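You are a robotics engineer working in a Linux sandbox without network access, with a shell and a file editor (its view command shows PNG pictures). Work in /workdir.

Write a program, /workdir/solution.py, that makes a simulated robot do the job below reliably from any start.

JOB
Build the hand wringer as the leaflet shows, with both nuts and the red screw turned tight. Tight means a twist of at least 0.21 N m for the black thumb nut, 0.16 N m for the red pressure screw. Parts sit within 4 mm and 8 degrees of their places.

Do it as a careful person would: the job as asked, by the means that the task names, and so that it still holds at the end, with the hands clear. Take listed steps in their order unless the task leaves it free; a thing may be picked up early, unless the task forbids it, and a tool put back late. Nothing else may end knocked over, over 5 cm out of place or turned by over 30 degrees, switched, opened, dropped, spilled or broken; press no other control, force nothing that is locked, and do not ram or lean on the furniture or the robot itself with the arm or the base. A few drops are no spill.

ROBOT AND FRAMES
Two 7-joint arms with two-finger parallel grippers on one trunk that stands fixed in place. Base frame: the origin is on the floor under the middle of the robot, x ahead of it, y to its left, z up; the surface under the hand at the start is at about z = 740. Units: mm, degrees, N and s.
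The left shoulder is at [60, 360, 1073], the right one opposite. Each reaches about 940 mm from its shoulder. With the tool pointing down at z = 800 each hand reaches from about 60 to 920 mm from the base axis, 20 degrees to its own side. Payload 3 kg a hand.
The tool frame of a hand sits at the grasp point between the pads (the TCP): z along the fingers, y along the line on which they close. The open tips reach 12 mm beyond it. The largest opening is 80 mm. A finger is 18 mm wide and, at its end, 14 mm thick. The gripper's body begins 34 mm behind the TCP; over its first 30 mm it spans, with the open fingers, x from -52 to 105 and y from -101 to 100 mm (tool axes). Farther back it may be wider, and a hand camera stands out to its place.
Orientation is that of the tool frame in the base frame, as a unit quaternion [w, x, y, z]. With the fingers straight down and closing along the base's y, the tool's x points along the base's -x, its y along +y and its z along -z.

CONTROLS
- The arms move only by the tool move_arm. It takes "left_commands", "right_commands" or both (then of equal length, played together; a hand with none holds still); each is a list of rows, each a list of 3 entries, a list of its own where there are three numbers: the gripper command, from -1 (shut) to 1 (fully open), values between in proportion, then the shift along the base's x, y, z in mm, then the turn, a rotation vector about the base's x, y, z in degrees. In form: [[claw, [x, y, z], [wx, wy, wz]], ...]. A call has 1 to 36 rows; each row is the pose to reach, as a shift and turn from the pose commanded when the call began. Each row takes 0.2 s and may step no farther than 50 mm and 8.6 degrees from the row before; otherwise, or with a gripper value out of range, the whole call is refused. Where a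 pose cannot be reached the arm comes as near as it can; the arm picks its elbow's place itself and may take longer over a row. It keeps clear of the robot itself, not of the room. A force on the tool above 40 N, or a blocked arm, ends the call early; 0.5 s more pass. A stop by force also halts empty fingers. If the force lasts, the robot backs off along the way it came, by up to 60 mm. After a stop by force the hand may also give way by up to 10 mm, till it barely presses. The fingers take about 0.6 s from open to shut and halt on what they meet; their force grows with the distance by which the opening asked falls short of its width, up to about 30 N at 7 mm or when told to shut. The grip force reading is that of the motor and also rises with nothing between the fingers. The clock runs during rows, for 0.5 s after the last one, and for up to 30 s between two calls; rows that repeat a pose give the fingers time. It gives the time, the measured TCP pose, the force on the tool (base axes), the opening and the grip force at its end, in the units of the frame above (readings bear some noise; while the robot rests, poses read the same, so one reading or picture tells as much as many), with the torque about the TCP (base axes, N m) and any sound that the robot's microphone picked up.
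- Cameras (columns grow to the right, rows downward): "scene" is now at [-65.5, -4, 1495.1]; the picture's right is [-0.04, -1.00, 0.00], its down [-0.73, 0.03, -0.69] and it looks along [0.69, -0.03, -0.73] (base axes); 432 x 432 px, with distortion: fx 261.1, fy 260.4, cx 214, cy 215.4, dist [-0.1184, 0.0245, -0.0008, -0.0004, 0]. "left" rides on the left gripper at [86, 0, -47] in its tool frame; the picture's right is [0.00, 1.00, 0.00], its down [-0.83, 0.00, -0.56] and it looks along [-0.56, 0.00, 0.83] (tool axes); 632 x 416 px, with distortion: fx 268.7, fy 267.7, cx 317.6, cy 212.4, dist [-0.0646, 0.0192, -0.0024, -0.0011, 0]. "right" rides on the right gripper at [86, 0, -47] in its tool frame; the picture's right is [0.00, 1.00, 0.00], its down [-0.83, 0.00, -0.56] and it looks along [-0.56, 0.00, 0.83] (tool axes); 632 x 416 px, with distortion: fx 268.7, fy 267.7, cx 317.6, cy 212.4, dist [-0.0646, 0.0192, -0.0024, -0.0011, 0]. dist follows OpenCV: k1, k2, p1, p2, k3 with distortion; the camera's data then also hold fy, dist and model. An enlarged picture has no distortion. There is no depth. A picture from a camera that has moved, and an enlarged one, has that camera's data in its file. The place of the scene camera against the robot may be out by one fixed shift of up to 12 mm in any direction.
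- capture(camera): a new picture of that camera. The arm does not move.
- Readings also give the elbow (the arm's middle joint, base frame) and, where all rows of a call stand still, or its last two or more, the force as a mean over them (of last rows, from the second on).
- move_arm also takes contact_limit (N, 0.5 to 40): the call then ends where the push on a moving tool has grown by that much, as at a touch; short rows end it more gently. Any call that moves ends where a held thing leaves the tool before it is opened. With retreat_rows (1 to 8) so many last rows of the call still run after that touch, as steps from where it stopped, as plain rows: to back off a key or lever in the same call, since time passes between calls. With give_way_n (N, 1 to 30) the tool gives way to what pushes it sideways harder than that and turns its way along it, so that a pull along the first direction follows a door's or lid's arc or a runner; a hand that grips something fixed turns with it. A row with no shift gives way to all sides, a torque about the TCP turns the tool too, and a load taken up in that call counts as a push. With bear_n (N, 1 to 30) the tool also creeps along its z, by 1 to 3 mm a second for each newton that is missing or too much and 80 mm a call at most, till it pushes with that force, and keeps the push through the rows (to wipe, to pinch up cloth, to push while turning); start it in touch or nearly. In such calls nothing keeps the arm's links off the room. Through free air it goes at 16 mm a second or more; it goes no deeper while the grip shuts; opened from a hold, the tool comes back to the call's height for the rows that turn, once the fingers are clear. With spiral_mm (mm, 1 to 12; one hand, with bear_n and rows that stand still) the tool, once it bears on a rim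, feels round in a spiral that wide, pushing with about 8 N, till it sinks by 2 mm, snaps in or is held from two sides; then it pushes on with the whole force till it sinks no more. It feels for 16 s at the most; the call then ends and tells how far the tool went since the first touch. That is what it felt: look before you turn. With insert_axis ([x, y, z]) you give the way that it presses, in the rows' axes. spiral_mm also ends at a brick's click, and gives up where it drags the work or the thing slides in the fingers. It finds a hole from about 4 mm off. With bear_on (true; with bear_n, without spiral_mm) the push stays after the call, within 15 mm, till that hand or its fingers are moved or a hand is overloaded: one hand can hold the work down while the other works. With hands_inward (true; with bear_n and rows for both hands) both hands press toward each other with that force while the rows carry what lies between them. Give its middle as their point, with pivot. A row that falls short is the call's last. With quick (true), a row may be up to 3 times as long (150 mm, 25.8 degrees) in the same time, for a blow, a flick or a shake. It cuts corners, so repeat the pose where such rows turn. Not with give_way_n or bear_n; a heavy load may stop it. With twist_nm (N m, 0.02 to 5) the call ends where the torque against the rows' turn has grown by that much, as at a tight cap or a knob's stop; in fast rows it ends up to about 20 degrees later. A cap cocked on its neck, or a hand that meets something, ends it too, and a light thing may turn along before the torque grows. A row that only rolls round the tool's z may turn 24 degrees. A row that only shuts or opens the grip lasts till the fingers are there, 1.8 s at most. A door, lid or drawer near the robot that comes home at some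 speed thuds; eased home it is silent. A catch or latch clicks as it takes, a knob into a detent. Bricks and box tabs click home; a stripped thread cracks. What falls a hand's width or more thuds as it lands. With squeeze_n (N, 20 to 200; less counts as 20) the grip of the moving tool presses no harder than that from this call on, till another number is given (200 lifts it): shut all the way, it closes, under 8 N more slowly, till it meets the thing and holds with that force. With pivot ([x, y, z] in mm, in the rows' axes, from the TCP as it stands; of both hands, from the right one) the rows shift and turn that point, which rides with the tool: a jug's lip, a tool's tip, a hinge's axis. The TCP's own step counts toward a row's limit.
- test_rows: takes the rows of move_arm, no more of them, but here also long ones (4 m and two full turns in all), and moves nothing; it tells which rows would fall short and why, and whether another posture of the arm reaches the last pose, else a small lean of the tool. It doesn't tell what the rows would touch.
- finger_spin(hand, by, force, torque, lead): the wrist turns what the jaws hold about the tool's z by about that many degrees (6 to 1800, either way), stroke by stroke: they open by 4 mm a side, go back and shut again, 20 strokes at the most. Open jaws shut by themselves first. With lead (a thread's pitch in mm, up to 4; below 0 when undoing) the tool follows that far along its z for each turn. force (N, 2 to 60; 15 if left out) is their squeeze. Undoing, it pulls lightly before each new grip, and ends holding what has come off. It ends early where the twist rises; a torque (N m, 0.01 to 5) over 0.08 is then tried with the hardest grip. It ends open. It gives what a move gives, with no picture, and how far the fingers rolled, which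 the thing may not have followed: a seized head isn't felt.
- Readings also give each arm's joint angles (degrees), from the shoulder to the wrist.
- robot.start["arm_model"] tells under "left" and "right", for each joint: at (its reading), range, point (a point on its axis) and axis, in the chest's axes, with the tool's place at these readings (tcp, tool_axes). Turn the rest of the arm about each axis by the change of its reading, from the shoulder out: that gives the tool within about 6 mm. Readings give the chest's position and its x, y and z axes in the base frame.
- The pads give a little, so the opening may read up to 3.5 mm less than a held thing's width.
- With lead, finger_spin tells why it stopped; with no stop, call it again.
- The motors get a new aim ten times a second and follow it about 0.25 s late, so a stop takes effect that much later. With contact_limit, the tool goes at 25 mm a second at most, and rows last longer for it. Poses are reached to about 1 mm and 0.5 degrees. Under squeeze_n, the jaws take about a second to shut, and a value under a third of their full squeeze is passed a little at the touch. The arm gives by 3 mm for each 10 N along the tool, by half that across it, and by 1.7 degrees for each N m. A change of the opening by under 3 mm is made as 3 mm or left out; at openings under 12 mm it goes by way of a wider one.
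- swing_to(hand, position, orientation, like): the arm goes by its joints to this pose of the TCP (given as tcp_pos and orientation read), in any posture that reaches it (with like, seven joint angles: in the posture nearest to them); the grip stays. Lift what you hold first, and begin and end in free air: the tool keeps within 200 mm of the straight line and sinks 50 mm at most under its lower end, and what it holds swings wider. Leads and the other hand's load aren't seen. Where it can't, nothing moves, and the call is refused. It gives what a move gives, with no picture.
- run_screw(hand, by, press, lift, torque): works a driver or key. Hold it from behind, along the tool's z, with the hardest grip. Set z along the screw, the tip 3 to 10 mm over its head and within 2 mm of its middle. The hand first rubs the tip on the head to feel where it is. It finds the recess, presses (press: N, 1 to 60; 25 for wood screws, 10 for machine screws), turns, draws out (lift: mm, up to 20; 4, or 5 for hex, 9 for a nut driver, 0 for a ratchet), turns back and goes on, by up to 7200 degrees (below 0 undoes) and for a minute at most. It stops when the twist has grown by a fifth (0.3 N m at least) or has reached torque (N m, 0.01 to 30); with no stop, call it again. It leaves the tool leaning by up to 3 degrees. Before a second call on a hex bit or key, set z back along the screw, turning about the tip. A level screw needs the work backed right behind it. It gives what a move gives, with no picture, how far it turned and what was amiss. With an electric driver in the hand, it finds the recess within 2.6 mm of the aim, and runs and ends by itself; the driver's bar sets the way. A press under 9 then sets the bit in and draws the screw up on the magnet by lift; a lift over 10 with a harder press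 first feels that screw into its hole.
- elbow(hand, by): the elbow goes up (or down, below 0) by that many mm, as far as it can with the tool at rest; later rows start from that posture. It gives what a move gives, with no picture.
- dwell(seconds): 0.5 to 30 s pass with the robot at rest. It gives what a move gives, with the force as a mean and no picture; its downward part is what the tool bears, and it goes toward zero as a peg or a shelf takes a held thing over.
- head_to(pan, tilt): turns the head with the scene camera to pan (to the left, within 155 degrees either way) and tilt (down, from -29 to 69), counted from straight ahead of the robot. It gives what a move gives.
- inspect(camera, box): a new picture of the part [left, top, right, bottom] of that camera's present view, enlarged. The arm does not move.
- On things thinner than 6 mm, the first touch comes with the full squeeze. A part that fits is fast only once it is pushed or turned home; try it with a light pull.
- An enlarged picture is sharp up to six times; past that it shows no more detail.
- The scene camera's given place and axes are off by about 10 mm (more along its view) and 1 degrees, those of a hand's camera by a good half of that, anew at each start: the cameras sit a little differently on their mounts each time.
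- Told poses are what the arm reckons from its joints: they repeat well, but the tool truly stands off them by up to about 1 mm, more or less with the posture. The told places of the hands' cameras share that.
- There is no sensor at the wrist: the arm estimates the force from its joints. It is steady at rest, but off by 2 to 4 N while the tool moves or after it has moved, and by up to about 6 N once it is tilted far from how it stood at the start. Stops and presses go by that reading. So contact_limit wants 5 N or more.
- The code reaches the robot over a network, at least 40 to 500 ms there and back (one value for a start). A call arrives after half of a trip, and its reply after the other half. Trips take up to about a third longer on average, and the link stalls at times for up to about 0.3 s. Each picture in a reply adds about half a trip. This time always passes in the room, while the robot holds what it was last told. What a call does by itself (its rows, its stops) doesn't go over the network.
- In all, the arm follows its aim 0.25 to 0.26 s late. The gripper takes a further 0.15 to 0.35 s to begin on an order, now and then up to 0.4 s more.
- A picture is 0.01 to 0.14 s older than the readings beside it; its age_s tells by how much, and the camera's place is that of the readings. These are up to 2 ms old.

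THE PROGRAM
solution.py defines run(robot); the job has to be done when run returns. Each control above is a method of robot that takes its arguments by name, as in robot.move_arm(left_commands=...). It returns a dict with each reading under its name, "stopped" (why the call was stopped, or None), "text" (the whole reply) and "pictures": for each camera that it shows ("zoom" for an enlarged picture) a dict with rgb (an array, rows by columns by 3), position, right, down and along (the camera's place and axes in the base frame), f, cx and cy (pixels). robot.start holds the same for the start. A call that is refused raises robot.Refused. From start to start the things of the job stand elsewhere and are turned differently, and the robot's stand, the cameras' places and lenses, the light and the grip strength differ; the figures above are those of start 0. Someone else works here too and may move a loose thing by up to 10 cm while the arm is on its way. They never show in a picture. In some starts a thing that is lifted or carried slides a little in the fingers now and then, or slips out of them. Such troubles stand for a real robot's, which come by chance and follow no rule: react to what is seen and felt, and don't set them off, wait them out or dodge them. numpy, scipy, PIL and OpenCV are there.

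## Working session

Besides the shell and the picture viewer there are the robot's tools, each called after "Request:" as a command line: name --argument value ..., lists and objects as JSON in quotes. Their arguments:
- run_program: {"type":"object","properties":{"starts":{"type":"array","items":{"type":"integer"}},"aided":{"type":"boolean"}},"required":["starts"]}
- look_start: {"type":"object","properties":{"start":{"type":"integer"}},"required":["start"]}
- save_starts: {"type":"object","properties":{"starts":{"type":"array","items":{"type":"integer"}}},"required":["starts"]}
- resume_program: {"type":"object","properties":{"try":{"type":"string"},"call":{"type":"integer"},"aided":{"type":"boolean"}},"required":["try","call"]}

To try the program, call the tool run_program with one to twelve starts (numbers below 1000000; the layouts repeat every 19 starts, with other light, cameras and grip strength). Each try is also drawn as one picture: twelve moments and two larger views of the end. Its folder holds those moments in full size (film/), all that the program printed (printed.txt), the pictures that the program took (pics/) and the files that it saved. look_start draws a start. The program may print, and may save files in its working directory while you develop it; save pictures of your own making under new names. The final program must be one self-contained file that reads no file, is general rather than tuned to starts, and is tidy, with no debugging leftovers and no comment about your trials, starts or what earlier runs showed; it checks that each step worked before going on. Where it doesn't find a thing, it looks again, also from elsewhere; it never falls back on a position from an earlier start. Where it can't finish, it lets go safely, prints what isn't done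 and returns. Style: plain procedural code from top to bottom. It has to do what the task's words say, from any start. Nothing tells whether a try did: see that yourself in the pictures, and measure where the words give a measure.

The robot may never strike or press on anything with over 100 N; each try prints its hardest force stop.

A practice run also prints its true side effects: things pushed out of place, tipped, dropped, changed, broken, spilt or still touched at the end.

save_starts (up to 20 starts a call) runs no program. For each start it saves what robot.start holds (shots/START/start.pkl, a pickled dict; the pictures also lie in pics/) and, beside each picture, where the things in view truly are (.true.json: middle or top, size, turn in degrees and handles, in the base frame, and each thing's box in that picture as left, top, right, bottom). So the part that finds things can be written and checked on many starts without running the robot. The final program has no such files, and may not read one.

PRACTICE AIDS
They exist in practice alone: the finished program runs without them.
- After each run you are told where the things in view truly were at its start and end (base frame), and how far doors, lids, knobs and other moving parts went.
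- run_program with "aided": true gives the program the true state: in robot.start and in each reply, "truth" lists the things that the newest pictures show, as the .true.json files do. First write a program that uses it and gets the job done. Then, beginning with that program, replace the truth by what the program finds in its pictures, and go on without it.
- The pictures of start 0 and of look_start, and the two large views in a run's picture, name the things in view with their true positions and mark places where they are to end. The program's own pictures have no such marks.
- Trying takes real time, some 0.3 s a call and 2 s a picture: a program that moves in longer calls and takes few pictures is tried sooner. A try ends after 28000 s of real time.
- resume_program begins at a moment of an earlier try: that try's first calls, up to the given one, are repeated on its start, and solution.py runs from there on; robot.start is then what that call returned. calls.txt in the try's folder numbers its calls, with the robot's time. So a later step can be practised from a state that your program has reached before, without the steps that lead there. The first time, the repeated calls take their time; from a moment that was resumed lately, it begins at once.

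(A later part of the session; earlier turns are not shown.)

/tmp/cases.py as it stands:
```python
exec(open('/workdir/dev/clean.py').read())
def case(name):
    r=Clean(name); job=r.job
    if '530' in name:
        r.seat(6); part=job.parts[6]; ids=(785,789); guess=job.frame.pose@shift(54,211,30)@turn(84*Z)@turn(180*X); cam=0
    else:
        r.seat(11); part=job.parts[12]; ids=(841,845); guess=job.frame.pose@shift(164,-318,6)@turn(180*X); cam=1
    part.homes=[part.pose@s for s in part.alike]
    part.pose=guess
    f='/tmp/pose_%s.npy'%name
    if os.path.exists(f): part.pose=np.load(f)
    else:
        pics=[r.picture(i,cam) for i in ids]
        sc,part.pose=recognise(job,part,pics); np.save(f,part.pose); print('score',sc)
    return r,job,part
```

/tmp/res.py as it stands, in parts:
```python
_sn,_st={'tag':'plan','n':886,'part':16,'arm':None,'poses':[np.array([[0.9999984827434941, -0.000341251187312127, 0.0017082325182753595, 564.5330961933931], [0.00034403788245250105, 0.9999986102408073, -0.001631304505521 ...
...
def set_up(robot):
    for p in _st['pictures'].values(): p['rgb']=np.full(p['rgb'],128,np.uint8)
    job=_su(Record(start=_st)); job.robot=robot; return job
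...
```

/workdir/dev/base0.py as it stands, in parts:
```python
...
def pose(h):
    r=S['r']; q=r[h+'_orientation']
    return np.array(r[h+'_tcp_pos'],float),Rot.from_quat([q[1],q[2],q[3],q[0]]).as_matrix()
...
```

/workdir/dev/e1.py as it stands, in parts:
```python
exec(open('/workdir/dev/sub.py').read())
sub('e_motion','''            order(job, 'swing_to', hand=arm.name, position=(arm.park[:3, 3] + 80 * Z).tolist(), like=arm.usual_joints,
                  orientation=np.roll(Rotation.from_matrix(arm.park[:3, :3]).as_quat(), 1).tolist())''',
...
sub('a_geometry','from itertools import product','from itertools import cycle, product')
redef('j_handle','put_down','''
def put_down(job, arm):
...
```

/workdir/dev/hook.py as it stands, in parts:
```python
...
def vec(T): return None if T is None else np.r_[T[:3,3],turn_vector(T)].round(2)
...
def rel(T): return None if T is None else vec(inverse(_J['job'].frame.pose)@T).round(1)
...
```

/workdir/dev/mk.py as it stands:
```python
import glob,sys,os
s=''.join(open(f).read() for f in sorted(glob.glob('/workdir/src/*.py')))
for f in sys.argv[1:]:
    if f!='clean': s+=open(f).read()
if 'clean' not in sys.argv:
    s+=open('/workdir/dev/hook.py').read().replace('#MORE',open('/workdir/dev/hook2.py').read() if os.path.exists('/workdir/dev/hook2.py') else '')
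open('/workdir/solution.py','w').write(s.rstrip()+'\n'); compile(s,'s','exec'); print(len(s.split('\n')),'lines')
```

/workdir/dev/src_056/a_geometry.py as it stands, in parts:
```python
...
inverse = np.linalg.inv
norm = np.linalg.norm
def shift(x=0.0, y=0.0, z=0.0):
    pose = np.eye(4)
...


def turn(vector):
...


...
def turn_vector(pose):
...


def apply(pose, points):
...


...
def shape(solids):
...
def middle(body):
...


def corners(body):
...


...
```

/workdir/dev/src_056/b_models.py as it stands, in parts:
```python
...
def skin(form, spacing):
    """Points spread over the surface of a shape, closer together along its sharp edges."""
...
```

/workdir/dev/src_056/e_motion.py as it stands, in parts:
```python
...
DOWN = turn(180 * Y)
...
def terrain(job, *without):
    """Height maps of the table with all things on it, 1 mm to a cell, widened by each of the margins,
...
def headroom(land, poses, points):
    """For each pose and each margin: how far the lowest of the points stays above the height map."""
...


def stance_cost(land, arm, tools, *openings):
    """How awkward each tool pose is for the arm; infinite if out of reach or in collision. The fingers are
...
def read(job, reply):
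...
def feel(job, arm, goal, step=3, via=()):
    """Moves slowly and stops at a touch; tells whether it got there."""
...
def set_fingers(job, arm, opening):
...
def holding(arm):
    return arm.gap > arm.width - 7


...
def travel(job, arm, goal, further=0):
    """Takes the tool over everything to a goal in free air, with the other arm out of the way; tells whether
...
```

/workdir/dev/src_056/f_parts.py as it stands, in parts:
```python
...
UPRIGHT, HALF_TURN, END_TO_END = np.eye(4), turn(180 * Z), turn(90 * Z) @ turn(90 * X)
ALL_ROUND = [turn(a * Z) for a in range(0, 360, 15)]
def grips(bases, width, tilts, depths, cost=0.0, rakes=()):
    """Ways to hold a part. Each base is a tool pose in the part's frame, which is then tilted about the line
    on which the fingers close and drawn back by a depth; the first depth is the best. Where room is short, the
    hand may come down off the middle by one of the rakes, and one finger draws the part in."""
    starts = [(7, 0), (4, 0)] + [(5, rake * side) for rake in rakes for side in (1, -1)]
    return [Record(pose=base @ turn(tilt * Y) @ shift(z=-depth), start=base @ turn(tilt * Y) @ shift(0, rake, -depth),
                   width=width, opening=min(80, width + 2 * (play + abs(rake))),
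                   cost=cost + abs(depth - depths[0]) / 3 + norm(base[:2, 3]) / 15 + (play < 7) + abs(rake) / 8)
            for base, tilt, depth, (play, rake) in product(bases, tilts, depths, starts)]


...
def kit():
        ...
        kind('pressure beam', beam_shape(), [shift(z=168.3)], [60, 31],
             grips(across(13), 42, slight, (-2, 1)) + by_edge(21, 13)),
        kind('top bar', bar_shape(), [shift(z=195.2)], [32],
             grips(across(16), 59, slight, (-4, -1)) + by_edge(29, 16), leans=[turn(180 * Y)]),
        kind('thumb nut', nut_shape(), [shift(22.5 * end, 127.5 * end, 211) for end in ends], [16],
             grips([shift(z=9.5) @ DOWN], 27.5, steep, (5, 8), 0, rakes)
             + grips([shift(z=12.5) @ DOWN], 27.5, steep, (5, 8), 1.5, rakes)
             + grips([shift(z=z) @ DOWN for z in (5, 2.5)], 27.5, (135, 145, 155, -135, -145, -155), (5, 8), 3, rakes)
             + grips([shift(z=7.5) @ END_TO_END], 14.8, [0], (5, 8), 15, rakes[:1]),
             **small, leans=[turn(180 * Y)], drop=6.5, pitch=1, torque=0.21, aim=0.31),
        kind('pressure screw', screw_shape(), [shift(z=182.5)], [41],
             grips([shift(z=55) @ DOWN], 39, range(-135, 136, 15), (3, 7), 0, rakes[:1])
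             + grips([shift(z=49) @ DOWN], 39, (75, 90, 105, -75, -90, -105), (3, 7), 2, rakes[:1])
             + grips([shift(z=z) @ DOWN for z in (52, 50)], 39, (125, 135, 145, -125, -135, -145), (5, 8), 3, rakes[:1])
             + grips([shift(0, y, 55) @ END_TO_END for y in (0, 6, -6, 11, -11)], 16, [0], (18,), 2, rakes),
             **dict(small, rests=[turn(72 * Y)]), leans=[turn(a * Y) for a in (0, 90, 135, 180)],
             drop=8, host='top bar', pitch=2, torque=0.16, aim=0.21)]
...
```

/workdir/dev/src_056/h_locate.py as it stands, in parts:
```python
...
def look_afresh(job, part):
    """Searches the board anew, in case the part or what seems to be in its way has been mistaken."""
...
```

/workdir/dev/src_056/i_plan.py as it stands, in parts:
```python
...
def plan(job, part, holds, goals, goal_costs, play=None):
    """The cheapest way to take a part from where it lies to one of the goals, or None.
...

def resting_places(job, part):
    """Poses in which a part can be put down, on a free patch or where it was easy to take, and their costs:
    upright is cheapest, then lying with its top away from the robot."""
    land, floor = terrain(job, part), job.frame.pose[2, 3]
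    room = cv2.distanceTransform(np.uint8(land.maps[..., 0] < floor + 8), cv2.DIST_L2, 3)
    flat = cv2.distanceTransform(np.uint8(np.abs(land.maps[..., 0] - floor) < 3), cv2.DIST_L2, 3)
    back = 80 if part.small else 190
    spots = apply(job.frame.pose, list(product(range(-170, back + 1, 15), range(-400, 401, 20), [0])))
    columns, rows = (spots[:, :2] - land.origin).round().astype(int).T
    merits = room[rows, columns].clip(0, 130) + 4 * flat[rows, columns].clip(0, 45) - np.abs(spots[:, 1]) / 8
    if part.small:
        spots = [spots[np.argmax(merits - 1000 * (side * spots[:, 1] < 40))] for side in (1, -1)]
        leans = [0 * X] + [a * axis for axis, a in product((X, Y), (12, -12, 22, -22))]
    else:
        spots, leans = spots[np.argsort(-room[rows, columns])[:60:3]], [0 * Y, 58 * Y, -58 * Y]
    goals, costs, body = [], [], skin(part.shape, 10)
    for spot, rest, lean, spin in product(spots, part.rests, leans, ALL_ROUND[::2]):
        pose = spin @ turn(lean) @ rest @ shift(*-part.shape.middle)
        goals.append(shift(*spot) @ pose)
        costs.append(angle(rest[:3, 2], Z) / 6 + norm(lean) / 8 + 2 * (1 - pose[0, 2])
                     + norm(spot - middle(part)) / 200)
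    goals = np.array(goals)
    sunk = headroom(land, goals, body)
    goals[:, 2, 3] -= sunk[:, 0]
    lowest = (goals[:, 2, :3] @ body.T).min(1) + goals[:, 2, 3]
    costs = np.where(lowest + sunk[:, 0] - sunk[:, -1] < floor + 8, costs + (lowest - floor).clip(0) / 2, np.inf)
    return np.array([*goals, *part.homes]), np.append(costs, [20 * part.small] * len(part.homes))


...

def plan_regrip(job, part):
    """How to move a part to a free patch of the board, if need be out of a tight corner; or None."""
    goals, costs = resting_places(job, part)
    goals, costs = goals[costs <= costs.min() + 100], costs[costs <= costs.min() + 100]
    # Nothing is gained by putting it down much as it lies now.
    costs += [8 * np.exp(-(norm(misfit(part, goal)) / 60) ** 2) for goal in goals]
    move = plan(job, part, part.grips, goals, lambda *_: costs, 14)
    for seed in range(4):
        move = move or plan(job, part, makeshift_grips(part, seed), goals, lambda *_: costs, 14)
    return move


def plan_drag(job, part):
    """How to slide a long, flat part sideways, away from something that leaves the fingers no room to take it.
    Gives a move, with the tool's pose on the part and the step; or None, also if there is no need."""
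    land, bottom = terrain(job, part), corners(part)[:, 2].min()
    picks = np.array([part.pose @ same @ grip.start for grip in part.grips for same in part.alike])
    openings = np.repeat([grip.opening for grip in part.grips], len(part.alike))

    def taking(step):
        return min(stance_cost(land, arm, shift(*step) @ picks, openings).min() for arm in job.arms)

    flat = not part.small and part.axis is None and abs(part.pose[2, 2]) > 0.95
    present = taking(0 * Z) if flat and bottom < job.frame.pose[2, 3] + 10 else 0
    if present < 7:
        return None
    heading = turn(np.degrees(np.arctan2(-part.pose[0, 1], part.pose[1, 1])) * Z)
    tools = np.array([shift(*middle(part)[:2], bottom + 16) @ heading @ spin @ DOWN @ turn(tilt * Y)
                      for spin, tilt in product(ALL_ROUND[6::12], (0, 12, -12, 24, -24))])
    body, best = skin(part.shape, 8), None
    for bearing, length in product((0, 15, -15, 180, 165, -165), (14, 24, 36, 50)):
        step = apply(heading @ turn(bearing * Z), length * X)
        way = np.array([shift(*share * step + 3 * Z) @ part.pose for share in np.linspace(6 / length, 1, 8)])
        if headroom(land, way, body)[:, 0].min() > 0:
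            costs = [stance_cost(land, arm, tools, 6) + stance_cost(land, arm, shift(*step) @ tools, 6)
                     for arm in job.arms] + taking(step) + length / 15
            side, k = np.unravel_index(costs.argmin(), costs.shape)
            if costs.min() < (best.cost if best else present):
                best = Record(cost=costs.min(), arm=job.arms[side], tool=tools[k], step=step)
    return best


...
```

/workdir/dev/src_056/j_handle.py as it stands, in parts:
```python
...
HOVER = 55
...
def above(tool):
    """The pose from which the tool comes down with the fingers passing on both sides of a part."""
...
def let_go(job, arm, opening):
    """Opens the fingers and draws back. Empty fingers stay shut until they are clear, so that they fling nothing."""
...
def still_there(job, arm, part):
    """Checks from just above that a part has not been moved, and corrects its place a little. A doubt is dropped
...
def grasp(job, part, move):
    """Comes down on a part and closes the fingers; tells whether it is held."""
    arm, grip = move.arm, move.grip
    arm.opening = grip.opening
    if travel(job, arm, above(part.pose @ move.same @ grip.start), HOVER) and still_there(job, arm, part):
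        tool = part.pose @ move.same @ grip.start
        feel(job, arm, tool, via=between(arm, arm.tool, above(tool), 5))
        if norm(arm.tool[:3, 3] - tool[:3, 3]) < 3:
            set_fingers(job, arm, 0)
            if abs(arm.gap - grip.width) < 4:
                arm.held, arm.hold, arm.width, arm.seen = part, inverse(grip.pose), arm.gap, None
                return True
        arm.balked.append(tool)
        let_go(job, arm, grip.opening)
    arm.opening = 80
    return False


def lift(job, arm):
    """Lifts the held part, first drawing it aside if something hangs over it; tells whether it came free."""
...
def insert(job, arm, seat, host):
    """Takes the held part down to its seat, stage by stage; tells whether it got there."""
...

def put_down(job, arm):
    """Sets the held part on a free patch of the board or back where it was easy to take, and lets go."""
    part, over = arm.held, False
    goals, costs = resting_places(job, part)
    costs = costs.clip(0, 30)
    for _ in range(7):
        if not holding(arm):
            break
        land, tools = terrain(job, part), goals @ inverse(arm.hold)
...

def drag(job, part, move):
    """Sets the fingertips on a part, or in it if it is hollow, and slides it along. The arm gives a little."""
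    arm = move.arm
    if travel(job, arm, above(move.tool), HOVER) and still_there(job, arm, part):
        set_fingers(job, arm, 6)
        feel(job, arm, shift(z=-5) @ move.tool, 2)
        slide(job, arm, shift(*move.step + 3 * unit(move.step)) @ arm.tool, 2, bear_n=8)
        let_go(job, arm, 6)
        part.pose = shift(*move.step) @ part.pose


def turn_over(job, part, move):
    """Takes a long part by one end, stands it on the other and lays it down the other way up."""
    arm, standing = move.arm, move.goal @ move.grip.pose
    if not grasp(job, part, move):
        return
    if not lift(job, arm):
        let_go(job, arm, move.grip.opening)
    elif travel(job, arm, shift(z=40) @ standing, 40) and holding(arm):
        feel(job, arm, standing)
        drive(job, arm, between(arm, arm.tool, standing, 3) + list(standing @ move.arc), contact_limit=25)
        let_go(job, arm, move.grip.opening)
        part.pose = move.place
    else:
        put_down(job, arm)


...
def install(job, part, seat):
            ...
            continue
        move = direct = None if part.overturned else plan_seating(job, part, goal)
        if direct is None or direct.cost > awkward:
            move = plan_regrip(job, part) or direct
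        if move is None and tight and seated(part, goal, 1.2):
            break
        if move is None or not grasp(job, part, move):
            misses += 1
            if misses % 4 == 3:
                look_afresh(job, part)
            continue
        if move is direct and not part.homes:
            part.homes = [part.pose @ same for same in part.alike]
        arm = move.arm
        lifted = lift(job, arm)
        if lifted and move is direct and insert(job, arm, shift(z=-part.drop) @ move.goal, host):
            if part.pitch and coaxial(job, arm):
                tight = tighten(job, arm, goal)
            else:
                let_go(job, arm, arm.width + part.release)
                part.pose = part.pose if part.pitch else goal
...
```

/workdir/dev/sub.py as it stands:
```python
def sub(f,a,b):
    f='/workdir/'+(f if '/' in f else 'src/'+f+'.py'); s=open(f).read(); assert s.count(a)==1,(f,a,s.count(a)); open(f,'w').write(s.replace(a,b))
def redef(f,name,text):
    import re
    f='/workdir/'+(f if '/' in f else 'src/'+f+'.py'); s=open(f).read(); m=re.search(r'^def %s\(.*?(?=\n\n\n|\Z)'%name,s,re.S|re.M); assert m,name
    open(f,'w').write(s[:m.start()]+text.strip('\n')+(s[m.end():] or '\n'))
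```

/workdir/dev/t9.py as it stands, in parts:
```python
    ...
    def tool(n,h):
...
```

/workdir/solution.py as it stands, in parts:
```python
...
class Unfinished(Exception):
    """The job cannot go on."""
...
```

```bash
cd /workdir && export OMP_NUM_THREADS=1 && grep -n "rests\|leans" src/*.py | grep -v f_parts; grep -n "def middle" -A6 src/*.py; python3 - <<'E'
import sys
sys.path.insert(0,'dev')
from sub import sub
sub('f_parts',"""             + grips([shift(z=7.5) @ END_TO_END], 14.8,""","""             + grips([shift(z=4) @ DOWN], 27.5, (168, 180, -168), (5, 8), 4, rakes)
             + grips([shift(z=7.5) @ END_TO_END], 14.8,""")
sub('i_plan','''def resting_places(job, part):
    """Poses in which a part can be put down, on a free patch or where it was easy to take, and their costs:
    upright is cheapest, then lying with its top away from the robot."""''','''def resting_places(job, part, rests=None):
    """Poses in which a part can be put down, on a free patch or where it was easy to take, and their costs:
    upright is cheapest, then lying with its top away from the robot. Other rests than its own may be given."""''')
sub('i_plan',"product(spots, part.rests, leans, ALL_ROUND[::2])","product(spots, rests or part.rests, leans, ALL_ROUND[::2])")
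sub('i_plan','''def plan_regrip(job, part):
    """How to move a part to a free patch of the board, if need be out of a tight corner; or None."""
    goals, costs = resting_places(job, part)''','''def plan_regrip(job, part, rests=None):
    """How to move a part to a free patch of the board, if need be out of a tight corner; or None."""
    goals, costs = resting_places(job, part, rests)''')
sub('i_plan','''def plan_drag(job, part):''','''def can_slide(land, part, step):
    way = np.array([shift(*share * step + 3 * Z) @ part.pose for share in np.linspace(6 / norm(step), 1, 8)])
    return headroom(land, way, skin(part.shape, 8))[:, 0].min() > 0


def plan_nudge(job, part):
    """How to push a small part with the fingertips to where it is less hemmed in, but not away from the board.
    Gives a move, with the tool's poses before and after and the part's step; or None."""
    land, beside, centre, bottom = terrain(job, part), terrain(job), middle(part), corners(part)[:, 2].min()
    crowding = cv2.blur((land.maps[..., 0] - np.float32(bottom)).clip(0, 100), (201, 201))
    hands = np.array([spin @ DOWN @ turn(tilt * Y) for spin, tilt in product(ALL_ROUND[::2], (0, 18, -18, 35, -35))])

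    def outside(point):
        local = apply(inverse(job.board.pose), point)
        return norm((local - local.clip(job.board.shape.low + 25, job.board.shape.high - 25))[:2])

    best = None
    for spin, length in product(ALL_ROUND, (25, 45, 70)):
        way = spin[:3, 0]
        if outside(centre + length * way) > outside(centre) + 1 or not can_slide(land, part, length * way):
            continue
        column, row = (centre + length * way)[:2].astype(int) - land.origin.astype(int)
        behind = shift(*centre[:2], bottom + 18) @ shift(*((corners(part) - centre) @ way).min() * way)
        starts = np.vstack([shift(*-gap * way) @ behind @ hands for gap in (13, 18, 24)])
        ends = np.vstack([shift(*(length - 12) * way) @ behind @ hands] * 3)
        for arm in job.arms:
            costs = stance_cost(beside, arm, starts, 6) + crowding[row, column]
            costs += np.maximum(stance_cost(land, arm, (starts + ends) / 2, 6), stance_cost(land, arm, ends, 6))
            if costs.min() < (best.cost if best else np.inf):
                k = costs.argmin()
                best = Record(cost=costs[k], arm=arm, tool=starts[k], end=ends[k], step=length * way)
    return best


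def plan_drag(job, part):''')
sub('i_plan','''    body, best = skin(part.shape, 8), None
    for bearing''','''    best = None
    for bearing''')
sub('i_plan','''        way = np.array([shift(*share * step + 3 * Z) @ part.pose for share in np.linspace(6 / length, 1, 8)])
        if headroom(land, way, body)[:, 0].min() > 0:
''','''        if can_slide(land, part, step):
''')
sub('j_handle','''def put_down(job, arm):''','''def put_down(job, arm, rests=None):''')
sub('j_handle','''    goals, costs = resting_places(job, part)
    costs = costs.clip(0, 30)
''','''    goals, costs = resting_places(job, part, rests)
    costs = (costs - costs.min()).clip(0, 30)
''')
sub('j_handle','''def turn_over(job, part, move):''','''def nudge(job, part, move):
    """Sets the fingertips down beside a part and pushes it along."""
    arm = move.arm
    if travel(job, arm, above(move.tool), HOVER) and still_there(job, arm, part):
        set_fingers(job, arm, 6)
        if feel(job, arm, move.tool) and feel(job, arm, move.end):
            part.pose = shift(*move.step) @ part.pose
        let_go(job, arm, 6)
        arm.balked.append(move.tool)


def dislodge(job, part):
    """Gets a small part out of a corner in which it cannot be turned: it is carried to a free patch just as it lies,
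    or else pushed."""
    rests = [turn(turn_vector(part.pose))]
    move = plan_regrip(job, part, rests)
    if move is None or not grasp(job, part, move):
        move = plan_nudge(job, part)
        if move is not None:
            nudge(job, part, move)
    elif lift(job, move.arm):
        put_down(job, move.arm, rests)
    else:
        let_go(job, move.arm, move.grip.opening)


def turn_over(job, part, move):''')
sub('j_handle','''            if misses % 4 == 3:
                look_afresh(job, part)
''','''            if misses % 4 == 3:
                look_afresh(job, part)
            elif move is None and part.small and misses > 1:
                dislodge(job, part)
''')
E
python3 dev/mk.py; awk 'length>120' src/*.py; cat > /tmp/t6.py <<'E'
exec(open('/tmp/cases.py').read())
r,job,part=case(sys.argv[1])
print(part.name,r.rel(part.pose),r.rel(shift(*middle(part)))[:3])
def show(m): return m and (round(m.cost,1),m.arm.name,vec(m.grip.pose@DOWN).round(1),r.rel(m.goal))
t=time.time(); m=plan_regrip(job,part); print('regrip',show(m),time.time()-t)
t=time.time(); m=plan_regrip(job,part,[turn(turn_vector(part.pose))]); print('carry',show(m),time.time()-t)
p0=part.pose
if m:
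    part.pose=m.goal; t=time.time(); m=plan_regrip(job,part); print(' then regrip',show(m),time.time()-t)
part.pose=p0
for k in range(3):
    t=time.time(); m=plan_nudge(job,part); print('nudge',m and (m.cost,m.arm.name,r.rel(m.tool)[:3],m.tool[:3,1:3].T.round(2).tolist(),r.rel(m.end)[:3],m.step.round()),time.time()-t)
    if m is None: break
    part.pose=shift(*m.step)@part.pose
    t=time.time(); m=plan_regrip(job,part); print(' then regrip',show(m),time.time()-t)
    if m: break
E
python3 /tmp/t6.py 056_start530 > /tmp/o1 2>&1 & python3 /tmp/t6.py 056_start523 > /tmp/o2 2>&1; wait; cat /tmp/o1 /tmp/o2
```

```text
src/d_search.py:112:    ups = [(rest @ same)[2, :3] for rest in part.rests + part.leans for same in part.alike]
src/d_search.py:123:    found = [guess for rest in part.rests + part.leans
src/i_plan.py:55:        leans = [0 * X] + [a * axis for axis, a in product((X, Y), (12, -12, 22, -22))]
src/i_plan.py:57:        spots, leans = spots[np.argsort(-room[rows, columns])[:60:3]], [0 * Y, 58 * Y, -58 * Y]
src/i_plan.py:59:    for spot, rest, lean, spin in product(spots, part.rests, leans, ALL_ROUND[::2]):
src/a_geometry.py:120:def middle(body):
src/a_geometry.py-121-    return apply(body.pose, body.shape.middle)
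src/a_geometry.py-122-
src/a_geometry.py-123-
src/a_geometry.py-124-def corners(body):
src/a_geometry.py-125-    return apply(body.pose, body.shape.corners)
src/a_geometry.py-126-
2111 lines
bearing block [  61.8  207.2   27.9 -111.5  -93.    16.1] [ 54.2 211.7  15.8]
regrip None 3.8113512992858887
carry None 3.5719077587127686
nudge None 6.361597061157227
thumb nut [ 164.4 -317.6    7.   179.8    6.2    0.2] [ 164.4 -317.6   -0.5]
regrip None 27.076176166534424
carry (np.float64(43.8), 'right', array([  1.7,   0. ,  -3.8,   0. , 168. ,   0. ]), array([-110. , -300. ,   14.9,  179.8,    6.2,    0.2])) 2.1934010982513428
 then regrip (np.float64(29.6), 'right', array([  -3.5,    0. ,   -1. ,   -0. , -135. ,   -0. ]), array([-110. , -306.9,   18.3,  -85.2,   85.1,   57.3])) 6.144992828369141
nudge None 2.2214558124542236
```

```bash
cd /workdir && export OMP_NUM_THREADS=1 && python3 - <<'E'
import sys
sys.path.insert(0,'dev')
from sub import sub
sub('j_handle',"costs = (costs - costs.min()).clip(0, 30)","costs = costs.clip(0, 45)")
E
python3 dev/mk.py; cat > /tmp/t7.py <<'E'
exec(open('/tmp/cases.py').read())
r,job,part=case(sys.argv[1])
land, beside, centre, bottom = terrain(job, part), terrain(job), middle(part), corners(part)[:, 2].min()
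print(bottom-job.frame.pose[2,3], r.rel(job.board.pose), job.board.shape.low, job.board.shape.high)
hands = np.array([spin @ DOWN @ turn(tilt * Y) for spin, tilt in product(ALL_ROUND[::2], (0, 18, -18, 35, -35))])
for spin in ALL_ROUND:
    way=spin[:3,0]; out=[]
    for length in (25,45,70):
        behind = shift(*centre[:2], bottom + 18) @ shift(*((corners(part) - centre) @ way).min() * way)
        starts = np.vstack([shift(*-gap * way) @ behind @ hands for gap in (13, 18, 24)])
        ends = np.vstack([shift(*(length - 12) * way) @ behind @ hands] * 3)
        arm=job.arms['523' in sys.argv[1]]
        a,b=np.isfinite(stance_cost(beside, arm, starts, 6)),np.isfinite(stance_cost(land, arm, ends, 6))
        out.append((bool(can_slide(land,part,length*way)),int(a.sum()),int(b.sum()),int((a&b).sum())))
    print(way[:2].round(2),out)
E
python3 /tmp/t7.py 056_start530 > /tmp/o1 2>&1 & python3 /tmp/t7.py 056_start523 > /tmp/o2 2>&1; wait; cat /tmp/o1 /tmp/o2
```

```text
2111 lines
-0.11191426000164029 [-0.  0.  0. -0.  0.  0.] [-250. -490.   -9.] [120. 450.   6.]
[1. 0.] [(False, 7, 6, 2), (False, 7, 0, 0), (False, 7, 0, 0)]
[0.97 0.26] [(False, 2, 9, 1), (False, 2, 0, 0), (False, 2, 0, 0)]
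[0.87 0.5 ] [(False, 0, 9, 0), (False, 0, 0, 0), (False, 0, 0, 0)]
[0.71 0.71] [(False, 0, 12, 0), (False, 0, 0, 0), (False, 0, 0, 0)]
[0.5  0.87] [(False, 0, 12, 0), (False, 0, 0, 0), (False, 0, 0, 0)]
[0.26 0.97] [(False, 0, 12, 0), (False, 0, 0, 0), (False, 0, 6, 0)]
[0. 1.] [(True, 0, 9, 0), (True, 0, 3, 0), (True, 0, 27, 0)]
[-0.26  0.97] [(True, 0, 9, 0), (True, 0, 6, 0), (True, 0, 30, 0)]
[-0.5   0.87] [(True, 0, 3, 0), (True, 0, 9, 0), (True, 0, 21, 0)]
[-0.71  0.71] [(True, 1, 3, 0), (True, 1, 9, 0), (True, 1, 21, 0)]
[-0.87  0.5 ] [(True, 0, 3, 0), (True, 0, 9, 0), (True, 0, 12, 0)]
[-0.97  0.26] [(True, 0, 3, 0), (True, 0, 9, 0), (True, 0, 21, 0)]
[-1.  0.] [(True, 0, 3, 0), (True, 0, 9, 0), (True, 0, 9, 0)]
[-0.97 -0.26] [(True, 0, 0, 0), (True, 0, 9, 0), (True, 0, 3, 0)]
[-0.87 -0.5 ] [(True, 0, 0, 0), (True, 0, 9, 0), (True, 0, 3, 0)]
[-0.71 -0.71] [(True, 0, 0, 0), (True, 0, 9, 0), (False, 0, 0, 0)]
[-0.5  -0.87] [(True, 2, 0, 0), (True, 2, 12, 0), (False, 2, 0, 0)]
[-0.26 -0.97] [(True, 12, 0, 0), (True, 12, 9, 2), (False, 12, 0, 0)]
[-0. -1.] [(False, 17, 0, 0), (False, 17, 9, 3), (False, 17, 3, 1)]
[ 0.26 -0.97] [(False, 19, 9, 5), (False, 19, 6, 3), (False, 19, 3, 2)]
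[ 0.5  -0.87] [(False, 14, 9, 3), (False, 14, 6, 2), (False, 14, 3, 1)]
[ 0.71 -0.71] [(False, 15, 9, 3), (False, 15, 3, 0), (False, 15, 6, 4)]
[ 0.87 -0.5 ] [(False, 8, 6, 1), (False, 8, 0, 0), (False, 8, 3, 2)]
[ 0.97 -0.26] [(False, 3, 6, 1), (False, 3, 0, 0), (False, 3, 3, 1)]
-8.545474841416194 [ 0.  0.  0.  0.  0. -0.] [-250. -490.   -9.] [120. 450.   6.]
[1. 0.] [(False, 2, 3, 0), (False, 2, 0, 0), (False, 2, 0, 0)]
[0.97 0.26] [(False, 2, 3, 0), (False, 2, 0, 0), (False, 2, 0, 0)]
[0.87 0.5 ] [(False, 5, 3, 0), (False, 5, 0, 0), (False, 5, 0, 0)]
[0.71 0.71] [(False, 2, 3, 0), (False, 2, 0, 0), (False, 2, 0, 0)]
[0.5  0.87] [(False, 1, 3, 0), (False, 1, 0, 0), (False, 1, 0, 0)]
[0.26 0.97] [(False, 1, 3, 1), (False, 1, 0, 0), (False, 1, 0, 0)]
[0. 1.] [(False, 0, 3, 0), (False, 0, 3, 0), (False, 0, 0, 0)]
[-0.26  0.97] [(False, 0, 3, 0), (False, 0, 6, 0), (False, 0, 6, 0)]
[-0.5   0.87] [(True, 0, 3, 0), (True, 0, 6, 0), (False, 0, 9, 0)]
[-0.71  0.71] [(True, 0, 3, 0), (False, 0, 9, 0), (False, 0, 6, 0)]
[-0.87  0.5 ] [(True, 0, 3, 0), (False, 0, 9, 0), (False, 0, 0, 0)]
[-0.97  0.26] [(True, 0, 3, 0), (False, 0, 9, 0), (False, 0, 0, 0)]
[-1.  0.] [(True, 0, 3, 0), (False, 0, 6, 0), (False, 0, 0, 0)]
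[-0.97 -0.26] [(True, 0, 3, 0), (False, 0, 3, 0), (False, 0, 0, 0)]
[-0.87 -0.5 ] [(True, 0, 3, 0), (False, 0, 3, 0), (False, 0, 0, 0)]
[-0.71 -0.71] [(True, 0, 3, 0), (False, 0, 6, 0), (False, 0, 3, 0)]
[-0.5  -0.87] [(True, 0, 3, 0), (True, 0, 3, 0), (False, 0, 3, 0)]
[-0.26 -0.97] [(False, 0, 3, 0), (False, 0, 3, 0), (False, 0, 3, 0)]
[-0. -1.] [(False, 1, 3, 1), (False, 1, 0, 0), (False, 1, 0, 0)]
[ 0.26 -0.97] [(False, 3, 3, 1), (False, 3, 0, 0), (False, 3, 0, 0)]
[ 0.5  -0.87] [(False, 4, 3, 0), (False, 4, 0, 0), (False, 4, 0, 0)]
[ 0.71 -0.71] [(False, 6, 3, 0), (False, 6, 0, 0), (False, 6, 0, 0)]
[ 0.87 -0.5 ] [(False, 5, 3, 0), (False, 5, 0, 0), (False, 5, 0, 0)]
[ 0.97 -0.26] [(False, 3, 3, 0), (False, 3, 0, 0), (False, 3, 0, 0)]
```

```bash
cd /workdir && export OMP_NUM_THREADS=1 && cp dev/src_056/*.py src/ && grep -n "width" src/g_survey.py && python3 - <<'E'
import sys
sys.path.insert(0,'dev')
from sub import sub
sub('f_parts',"""                   width=width, opening=min(80, width + 2 * (play + abs(rake))),
""","""                   width=width, opening=min(80, width + 2 * (play + abs(rake))), exact=True,
""")
sub('e_motion',"    return arm.gap > arm.width - 7","    return arm.gap > arm.least")
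sub('i_plan','''def resting_places(job, part):
    """Poses in which a part can be put down, on a free patch or where it was easy to take, and their costs:
    upright is cheapest, then lying with its top away from the robot."""''','''def resting_places(job, part, rests=None):
    """Poses in which a part can be put down, on a free patch or where it was easy to take, and their costs:
    upright is cheapest, then lying with its top away from the robot. Other rests than its own may be given."""''')
sub('i_plan',"product(spots, part.rests, leans, ALL_ROUND[::2])","product(spots, rests or part.rests, leans, ALL_ROUND[::2])")
sub('i_plan','''def plan_drag(job, part):''','''def pinches(part, seed):
    """Ways to hold a small part just anyhow, from any side above it. The closer the fingers come to the line and
    the middle of a proper grip, the cheaper."""
    chance, body, found = np.random.default_rng(seed), skin(part.shape, 4), []
    lines = np.array([(same @ grip.pose)[:3, 1] for grip in part.grips for same in part.alike])
    core = part.shape.solids[0].corners.mean(0)
    for yaw, tilt, roll in chance.uniform((0, -55, -18), (360, 55, 18), (800 + 24000 // len(part.alike), 3)):
        offset = chance.uniform(0, 0.8) * (chance.choice(body) - core)
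        tool = shift(*apply(part.pose, core + offset)) @ turn(yaw * Z) @ DOWN @ turn(tilt * Y) @ turn(roll * X)
        pose = inverse(part.pose) @ tool @ shift(z=-5)
        local, askew = apply(inverse(pose), body), np.degrees(np.arccos(min(1, np.abs(lines @ pose[:3, 1]).max())))
        span = local[(np.abs(local[:, 0]) < 12) & (local[:, 2] < 14), 1]
        if askew < 32 and local[:, 2].min() > -31 and len(span) and np.ptp(span) > 12:
            pose = pose @ shift(y=(span.min() + span.max()) / 2)
            found.append(Record(pose=pose, start=pose, width=np.ptp(span), opening=np.ptp(span) + 8, exact=False,
                                cost=askew / 3 + norm(offset) / 2))
    return found


def plan_drag(job, part):''')
sub('j_handle',"""            if abs(arm.gap - grip.width) < 4:
                arm.held, arm.hold, arm.width, arm.seen = part, inverse(grip.pose), arm.gap, None
""","""            if abs(arm.gap - grip.width) < 4 or not grip.exact and arm.gap > 9:
                arm.held, arm.hold, arm.seen = part, inverse(grip.pose), None
                arm.width, arm.least = arm.gap, arm.gap - 7 if grip.exact else 5
""")
sub('j_handle','''def put_down(job, arm):''','''def put_down(job, arm, rests=None):''')
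sub('j_handle','''    goals, costs = resting_places(job, part)
    costs = costs.clip(0, 30)
''','''    goals, costs = resting_places(job, part, rests)
    costs = costs.clip(0, 45)
''')
sub('j_handle','''def drag(job, part, move):''','''def carry_off(job, part, seed):
    """Gets a small part out of a corner in which it cannot be turned, by taking it to a free patch just as it lies."""
    rests = [turn(turn_vector(part.pose))]
    goals, costs = resting_places(job, part, rests)
    move = plan(job, part, pinches(part, seed), goals, lambda *_: costs, 14)
    if move is not None and grasp(job, part, move):
        if lift(job, move.arm):
            put_down(job, move.arm, rests)
        else:
            let_go(job, move.arm, move.grip.opening)


def drag(job, part, move):''')
sub('j_handle','''            if misses % 4 == 3:
                look_afresh(job, part)
''','''            if misses % 4 == 3:
                look_afresh(job, part)
            elif move is None and part.small and misses > 1:
                carry_off(job, part, misses)
''')
E
sed -i 's/width=0, /width=0, least=0, /' src/g_survey.py; grep -n "least" src/g_survey.py
python3 dev/mk.py; awk 'length>120' src/*.py; cat > /tmp/t6.py <<'E'
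exec(open('/tmp/cases.py').read())
r,job,part=case(sys.argv[1])
print(part.name,r.rel(part.pose),r.rel(shift(*middle(part)))[:3])
def show(m): return m and (round(m.cost,1),m.arm.name,vec(m.grip.pose@DOWN).round(1),round(m.grip.cost,1),round(m.grip.width,1),r.rel(m.goal))
p0=part.pose
for seed in (2,4,5):
    part.pose=p0
    t=time.time(); rests=[turn(turn_vector(part.pose))]; goals,costs=resting_places(job,part,rests); P=pinches(part,seed); print(len(P),time.time()-t)
    m=plan(job,part,P,goals,lambda *_:costs,14); print('carry',show(m),time.time()-t)
    if m:
        T=part.pose@m.same@m.grip.pose; print('   tool',r.rel(T)[:3],T[:3,:3].T.round(2).tolist())
        if seed==2: part.pose=m.goal; t=time.time(); m=plan_regrip(job,part); print(' then regrip',show(m),time.time()-t)
E
python3 /tmp/t6.py 056_start530 > /tmp/o1 2>&1 & python3 /tmp/t6.py 056_start523 > /tmp/o2 2>&1; wait; cat /tmp/o1 /tmp/o2
```

```text
2049 lines
bearing block [  61.8  207.2   27.9 -111.5  -93.    16.1] [ 54.2 211.7  15.8]
Traceback (most recent call last):
  File "/tmp/t6.py", line 8, in <module>
    t=time.time(); rests=[turn(turn_vector(part.pose))]; goals,costs=resting_places(job,part,rests); P=pinches(part,seed); print(len(P),time.time()-t)
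                                                                     ~~~~~~~~~~~~~~^^^^^^^^^^^^^^^^
TypeError: resting_places() takes 2 positional arguments but 3 were given
thumb nut [ 164.4 -317.6    7.   179.8    6.2    0.2] [ 164.4 -317.6   -0.5]
Traceback (most recent call last):
  File "/tmp/t6.py", line 8, in <module>
    t=time.time(); rests=[turn(turn_vector(part.pose))]; goals,costs=resting_places(job,part,rests); P=pinches(part,seed); print(len(P),time.time()-t)
                                                                     ~~~~~~~~~~~~~~^^^^^^^^^^^^^^^^
TypeError: resting_places() takes 2 positional arguments but 3 were given
```

```bash
cd /workdir && export OMP_NUM_THREADS=1 && grep -n "def set_up" -A24 src/*.py | cut -c1-170; grep -n "holding(" src/*.py | wc -l; python3 - <<'E'
import sys
sys.path.insert(0,'dev')
from sub import sub
sub('f_parts',"""                   width=width, opening=min(80, width + 2 * (play + abs(rake))),
""","""                   width=width, opening=min(80, width + 2 * (play + abs(rake))), exact=True,
""")
sub('e_motion',"    return arm.gap > arm.width - 7","    return arm.gap > arm.least")
sub('i_plan','''def resting_places(job, part):
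    """Poses in which a part can be put down, on a free patch or where it was easy to take, and their costs:
    upright is cheapest, then lying with its top away from the robot."""''','''def resting_places(job, part, rests=None):
    """Poses in which a part can be put down, on a free patch or where it was easy to take, and their costs:
    upright is cheapest, then lying with its top away from the robot. Other rests than its own may be given."""''')
sub('i_plan',"product(spots, part.rests, leans, ALL_ROUND[::2])","product(spots, rests or part.rests, leans, ALL_ROUND[::2])")
sub('i_plan','''def plan_drag(job, part):''','''def pinches(part, seed):
    """Ways to hold a small part just anyhow, from any side above it. The closer the fingers come to the line and
    the middle of a proper grip, the cheaper."""
    chance, body, found = np.random.default_rng(seed), skin(part.shape, 4), []
    lines = np.array([(same @ grip.pose)[:3, 1] for grip in part.grips for same in part.alike])
    core = part.shape.solids[0].corners.mean(0)
    for yaw, tilt, roll in chance.uniform((0, -55, -18), (360, 55, 18), (800 + 24000 // len(part.alike), 3)):
        offset = chance.uniform(0, 0.8) * (chance.choice(body) - core)
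        tool = shift(*apply(part.pose, core + offset)) @ turn(yaw * Z) @ DOWN @ turn(tilt * Y) @ turn(roll * X)
        pose = inverse(part.pose) @ tool @ shift(z=-5)
        local, askew = apply(inverse(pose), body), np.degrees(np.arccos(min(1, np.abs(lines @ pose[:3, 1]).max())))
        span = local[(np.abs(local[:, 0]) < 12) & (local[:, 2] < 14), 1]
        if askew < 32 and local[:, 2].min() > -31 and len(span) and np.ptp(span) > 12:
            pose = pose @ shift(y=(span.min() + span.max()) / 2)
            found.append(Record(pose=pose, start=pose, width=np.ptp(span), opening=np.ptp(span) + 8, exact=False,
                                cost=askew / 3 + norm(offset) / 2))
    return found


def plan_drag(job, part):''')
sub('j_handle',"""            if abs(arm.gap - grip.width) < 4:
                arm.held, arm.hold, arm.width, arm.seen = part, inverse(grip.pose), arm.gap, None
""","""            if abs(arm.gap - grip.width) < 4 or not grip.exact and arm.gap > 9:
                arm.held, arm.hold, arm.seen = part, inverse(grip.pose), None
                arm.width, arm.least = arm.gap, arm.gap - 7 if grip.exact else 5
""")
sub('j_handle','''def put_down(job, arm):''','''def put_down(job, arm, rests=None):''')
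sub('j_handle','''    goals, costs = resting_places(job, part)
    costs = costs.clip(0, 30)
''','''    goals, costs = resting_places(job, part, rests)
    costs = costs.clip(0, 45)
''')
sub('j_handle','''def drag(job, part, move):''','''def carry_off(job, part, seed):
    """Gets a small part out of a corner in which it cannot be turned, by taking it to a free patch just as it lies."""
    rests = [turn(turn_vector(part.pose))]
    goals, costs = resting_places(job, part, rests)
    move = plan(job, part, pinches(part, seed), goals, lambda *_: costs, 14)
    if move is not None and grasp(job, part, move):
        if lift(job, move.arm):
            put_down(job, move.arm, rests)
        else:
            let_go(job, move.arm, move.grip.opening)


def drag(job, part, move):''')
sub('j_handle','''            if misses % 4 == 3:
                look_afresh(job, part)
''','''            if misses % 4 == 3:
                look_afresh(job, part)
            elif move is None and part.small and misses > 1:
                carry_off(job, part, misses)
''')
E
python3 dev/mk.py; awk 'length>120' src/*.py;
python3 /tmp/t6.py 056_start530 > /tmp/o1 2>&1 & python3 /tmp/t6.py 056_start523 > /tmp/o2 2>&1; wait; cat /tmp/o1 /tmp/o2
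```

```text
src/g_survey.py:8:def set_up(robot):
src/g_survey.py-9-    job = Record(robot=robot, kit=kit())
src/g_survey.py-10-    job.arms = [Record(name=name, side=side, shoulder=np.array([60, 360 * side, 1073]), opening=80, held=None,
src/g_survey.py-11-                       usual_joints=list(robot.start[name + '_joint angles']), balked=[],
src/g_survey.py-12-                       park=shift(400, 480 * side, 1100) @ turn(-60 * side * Z) @ DOWN)
src/g_survey.py-13-                for name, side in (('left', 1), ('right', -1))]
src/g_survey.py-14-    read(job, robot.start)
src/g_survey.py-15-    cameras = {name: Record(name=name, arm=None, lens=data, place=None, mount=np.eye(4), gain=rough_gain(data['rgb']))
src/g_survey.py-16-               for name, data in robot.start['pictures'].items()}
src/g_survey.py-17-    job.scene = cameras['scene']
src/g_survey.py-18-    for arm in job.arms:
src/g_survey.py-19-        arm.camera = cameras[arm.name]
src/g_survey.py-20-        arm.camera.arm, arm.camera.place = arm, inverse(arm.tool) @ camera_pose(arm.camera.lens)
src/g_survey.py-21-    job.frame, job.board = Record(shape=frame_shape(), pose=None), Record(shape=board_shape(), pose=None)
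src/g_survey.py-22-    job.leaflet = Record(shape=leaflet_shape(800), pose=None)
src/g_survey.py-23-    holder = kind('screw holder', holder_shape(), [None], [], [], spread=(6, 6, 3, 2, 2, 12))
src/g_survey.py-24-    job.parts = [Record(**vars(sort), pose=None, homes=[], seat=None, overturned=False, doubted=np.zeros(3))
src/g_survey.py-25-                 for sort in job.kit + [holder] for _ in sort.seats]
src/g_survey.py-26-    job.bodies = [job.frame, job.board, job.leaflet] + job.parts
src/g_survey.py-27-    return job
src/g_survey.py-28-
src/g_survey.py-29-
src/g_survey.py-30-def turn_head(job, pan, tilt):
src/g_survey.py-31-    order(job, 'head_to', pan=float(pan), tilt=float(tilt))
src/g_survey.py-32-    job.scene.place = camera_pose(order(job, 'capture', camera='scene')['pictures']['scene'])
13
2083 lines
bearing block [  61.8  207.2   27.9 -111.5  -93.    16.1] [ 54.2 211.7  15.8]
5378 1.4672932624816895
carry (np.float64(46.2), 'left', array([ -5. ,  -3.3,   3.4,  -6.3, 140.1, -30.8]), np.float64(12.9), np.float64(28.0), array([ -87.7,  295.6,   27.8, -140.1,   51.5,  -31.3])) 4.134085416793823
   tool [ 56.2 203.8  26. ] [[0.07, 0.91, -0.41], [0.97, -0.15, -0.17], [-0.22, -0.38, -0.9]]
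 then regrip (np.float64(24.6), 'left', array([   0. ,    3.5,    7.5, -100.8,  100.8,   41.8]), np.float64(2.0), 41.6, array([-182.7, -107.4,   14.8,   58.7,  101.6,   82.3])) 1.7871713638305664
5229 1.3683624267578125
carry (np.float64(44.8), 'left', array([ -5.2,  -2.1,  -0.4, 149.3,  19.8,  55.7]), np.float64(13.3), np.float64(26.7), array([ -88.8,  300. ,   27.8, -126. ,   88.8,  -41.2])) 4.490237236022949
   tool [ 59.1 202.4  28.3] [[-0.16, -0.84, 0.51], [-0.93, 0.3, 0.21], [-0.33, -0.44, -0.83]]
5436 1.3803856372833252
carry (np.float64(44.1), 'left', array([  2.7,  -0.9,   6.1, 152.3,  34.6,  40.9]), np.float64(10.4), np.float64(36.6), array([ -87.7,  295.6,   27.8, -140.1,   51.5,  -31.3])) 4.140244722366333
   tool [ 58.7 211.7  24. ] [[-0.38, -0.82, 0.43], [-0.84, 0.49, 0.21], [-0.38, -0.28, -0.88]]
thumb nut [ 164.4 -317.6    7.   179.8    6.2    0.2] [ 164.4 -317.6   -0.5]
1800 0.5008518695831299
carry (np.float64(44.5), 'right', array([  1. ,  -0.9,  -1.8,  33.8, 169.6,  -6.6]), np.float64(6.0), np.float64(27.7), array([-110. , -300. ,   14.9, -158.9,   84.6,   -0.2])) 15.993109226226807
   tool [ 163.1 -318.     8.8] [[-0.99, 0.06, -0.13], [0.06, 1.0, 0.05], [0.14, 0.04, -0.99]]
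 then regrip (np.float64(29.6), 'right', array([  -3.5,    0. ,   -1. ,   -0. , -135. ,   -0. ]), np.float64(3.0), 27.5, array([-110. , -306.9,   18.3,  -85.2,   85.1,   57.3])) 5.342007160186768
1800 0.42037129402160645
carry (np.float64(42.4), 'right', array([  7.5,  -1.3,  -2.1,  20.7, 160.8,   2.2]), np.float64(5.9), np.float64(27.7), array([-111.4, -299.2,   17.3,  171.1,  -39.6,   17.9])) 15.528489351272583
   tool [ 156.8 -317.4    9. ] [[-0.95, -0.07, -0.3], [-0.05, 1.0, -0.07], [0.3, -0.05, -0.95]]
1800 0.4024205207824707
carry (np.float64(43.9), 'right', array([ -0.8,  -3.7,  -1.2, 131.7, 100.8, -21.3]), np.float64(3.6), np.float64(27.6), array([-110. , -300. ,   14.9,  -95.3,  152.6,   -0.2])) 15.402918100357056
   tool [ 160.7 -316.7    8.1] [[-0.93, 0.17, -0.33], [0.19, 0.98, -0.02], [0.32, -0.09, -0.94]]
```

```bash
cd /workdir && export OMP_NUM_THREADS=1 && cat dev/mk.py; sed -n 408,418p runs/056_start530/calls.txt; sed -n 601,610p runs/056_start523/calls.txt
python3 dev/resc.py 056_start530 6 6 1 && cp /tmp/res.py /tmp/resA.py && python3 dev/resc.py 056_start523 11 12 1 && cp /tmp/res.py /tmp/resB.py && python3 - <<'E'
a=open('/tmp/resA.py').read(); b=open('/tmp/resB.py').read()
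line=[l for l in b.split('\n') if l.startswith('_sn=')][0]
s=line.replace('_sn=','_snB=')+'\n'+a.replace("def set_up(robot):\n    st=dict(robot.dwell(seconds=0.5));","def set_up(robot):\n    global _sn\n    st=dict(robot.dwell(seconds=0.5)); _sn=_snB if st['time_s']>1000 else _sn;")
s+='''
_install=install
def install(job,part,seat):
    _install(job,job.parts[_sn['lost']],seat); raise Unfinished('test over')
'''
open('/tmp/resC.py','w').write(s)
E
python3 dev/mk.py /tmp/resC.py; python3 -c "import ast;ast.parse(open('solution.py').read())"; grep -n "_install\|_snB if" solution.py | cut -c1-200
```

```text
import glob,sys,os
s=''.join(open(f).read() for f in sorted(glob.glob('/workdir/src/*.py')))
for f in sys.argv[1:]:
    if f!='clean': s+=open(f).read()
if 'clean' not in sys.argv:
    s+=open('/workdir/dev/hook.py').read().replace('#MORE',open('/workdir/dev/hook2.py').read() if os.path.exists('/workdir/dev/hook2.py') else '')
open('/workdir/solution.py','w').write(s.rstrip()+'\n'); compile(s,'s','exec'); print(len(s.split('\n')),'lines')
408 821.2 s move_arm
409 821.3 s inspect
410 826.0 s move_arm
411 827.3 s move_arm
412 830.1 s move_arm
413 835.0 s move_arm
414 836.3 s move_arm
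415 838.4 s move_arm
416 838.5 s inspect
417 843.2 s move_arm
418 843.3 s inspect
601 1157.7 s move_arm
602 1157.9 s inspect
603 1162.7 s move_arm
604 1164.5 s move_arm
605 1167.5 s move_arm
606 1170.8 s move_arm
607 1173.0 s move_arm
608 1173.2 s inspect
609 1177.4 s move_arm
610 1178.7 s elbow
2101 lines
2101 lines
2107 lines
1995:    st=dict(robot.dwell(seconds=0.5)); _sn=_snB if st['time_s']>1000 else _sn; st['pictures']={c:robot.capture(camera=c)['pictures'][c] for c in('scene','left','right')}
2010:_install=install
2012:    _install(job,job.parts[_sn['lost']],seat); raise Unfinished('test over')
```

Request:
resume_program --try "056_start530" --call 415

```text
start 530: the program ran to its end; ended at 1195 s after 164 calls; force stops 0; side effects: none; picture: runs/057_start530/film.png
truly, at the start (base frame, mm): drip gutter middle [575.0, -385.0, 761.0], turned 0.0 degrees; crank roller middle [494.0, 28.0, 765.0], turned -90.0 degrees; plain roller middle [575.0, 276.0, 770.0], turned 0.0 degrees; bearing block middle [750.0, 450.0, 764.0], turned -90.0 degrees; red spring middle [750.0, 330.0, 761.0], turned -90.0 degrees; apron board middle [570.0, 365.0, 759.0], turned 0.0 degrees; bearing block middle [750.0, 390.0, 764.0], turned -90.0 degrees; red spring middle [750.0, 275.0, 761.0], turned -90.0 degrees; apron board middle [570.0, 447.0, 759.0], turned 0.0 degrees; black pressure beam middle [575.0, -210.0, 761.0], turned 0.0 degrees; green top bar middle [575.0, -292.0, 766.0], turned 0.0 degrees; black thumb nut middle [764.0, -187.0, 756.0], turned -96.0 degrees; black thumb nut middle [751.0, -242.0, 756.0], turned -55.0 degrees; red pressure screw middle [745.0, -380.0, 784.0], turned -90.0 degrees; wringer frame middle [665.0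, 50.0, 860.0], turned -90.0 degrees; blue work board middle [600.0, 30.0, 747.0], turned -90.0 degrees
truly, at the end (base frame, mm): drip gutter middle [664.0, 50.0, 772.0], turned 90.0 degrees; crank roller middle [661.0, 12.0, 806.0], turned -90.0 degrees; plain roller middle [664.0, 50.0, 869.0], turned 90.0 degrees; bearing block middle [666.0, -78.0, 890.0], turned -90.0 degrees; red spring middle [750.0, 330.0, 761.0], turned -90.0 degrees; apron board middle [604.0, 50.0, 838.0], turned -90.0 degrees; bearing block middle [666.0, 178.0, 890.0], turned -89.0 degrees; red spring middle [751.0, 275.0, 761.0], turned -90.0 degrees; apron board middle [727.0, 49.0, 838.0], turned -90.0 degrees; black pressure beam middle [575.0, -210.0, 761.0], turned 0.0 degrees; green top bar middle [575.0, -292.0, 766.0], turned 0.0 degrees; black thumb nut middle [764.0, -187.0, 756.0], turned -96.0 degrees; black thumb nut middle [751.0, -242.0, 756.0], turned -55.0 degrees; red pressure screw middle [745.0, -380.0, 784.0], turned -90.0 degrees
Stopped: test over
Not done: red spring, red spring, pressure beam, top bar, thumb nut, thumb nut, pressure screw, turning the crank straight down
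```

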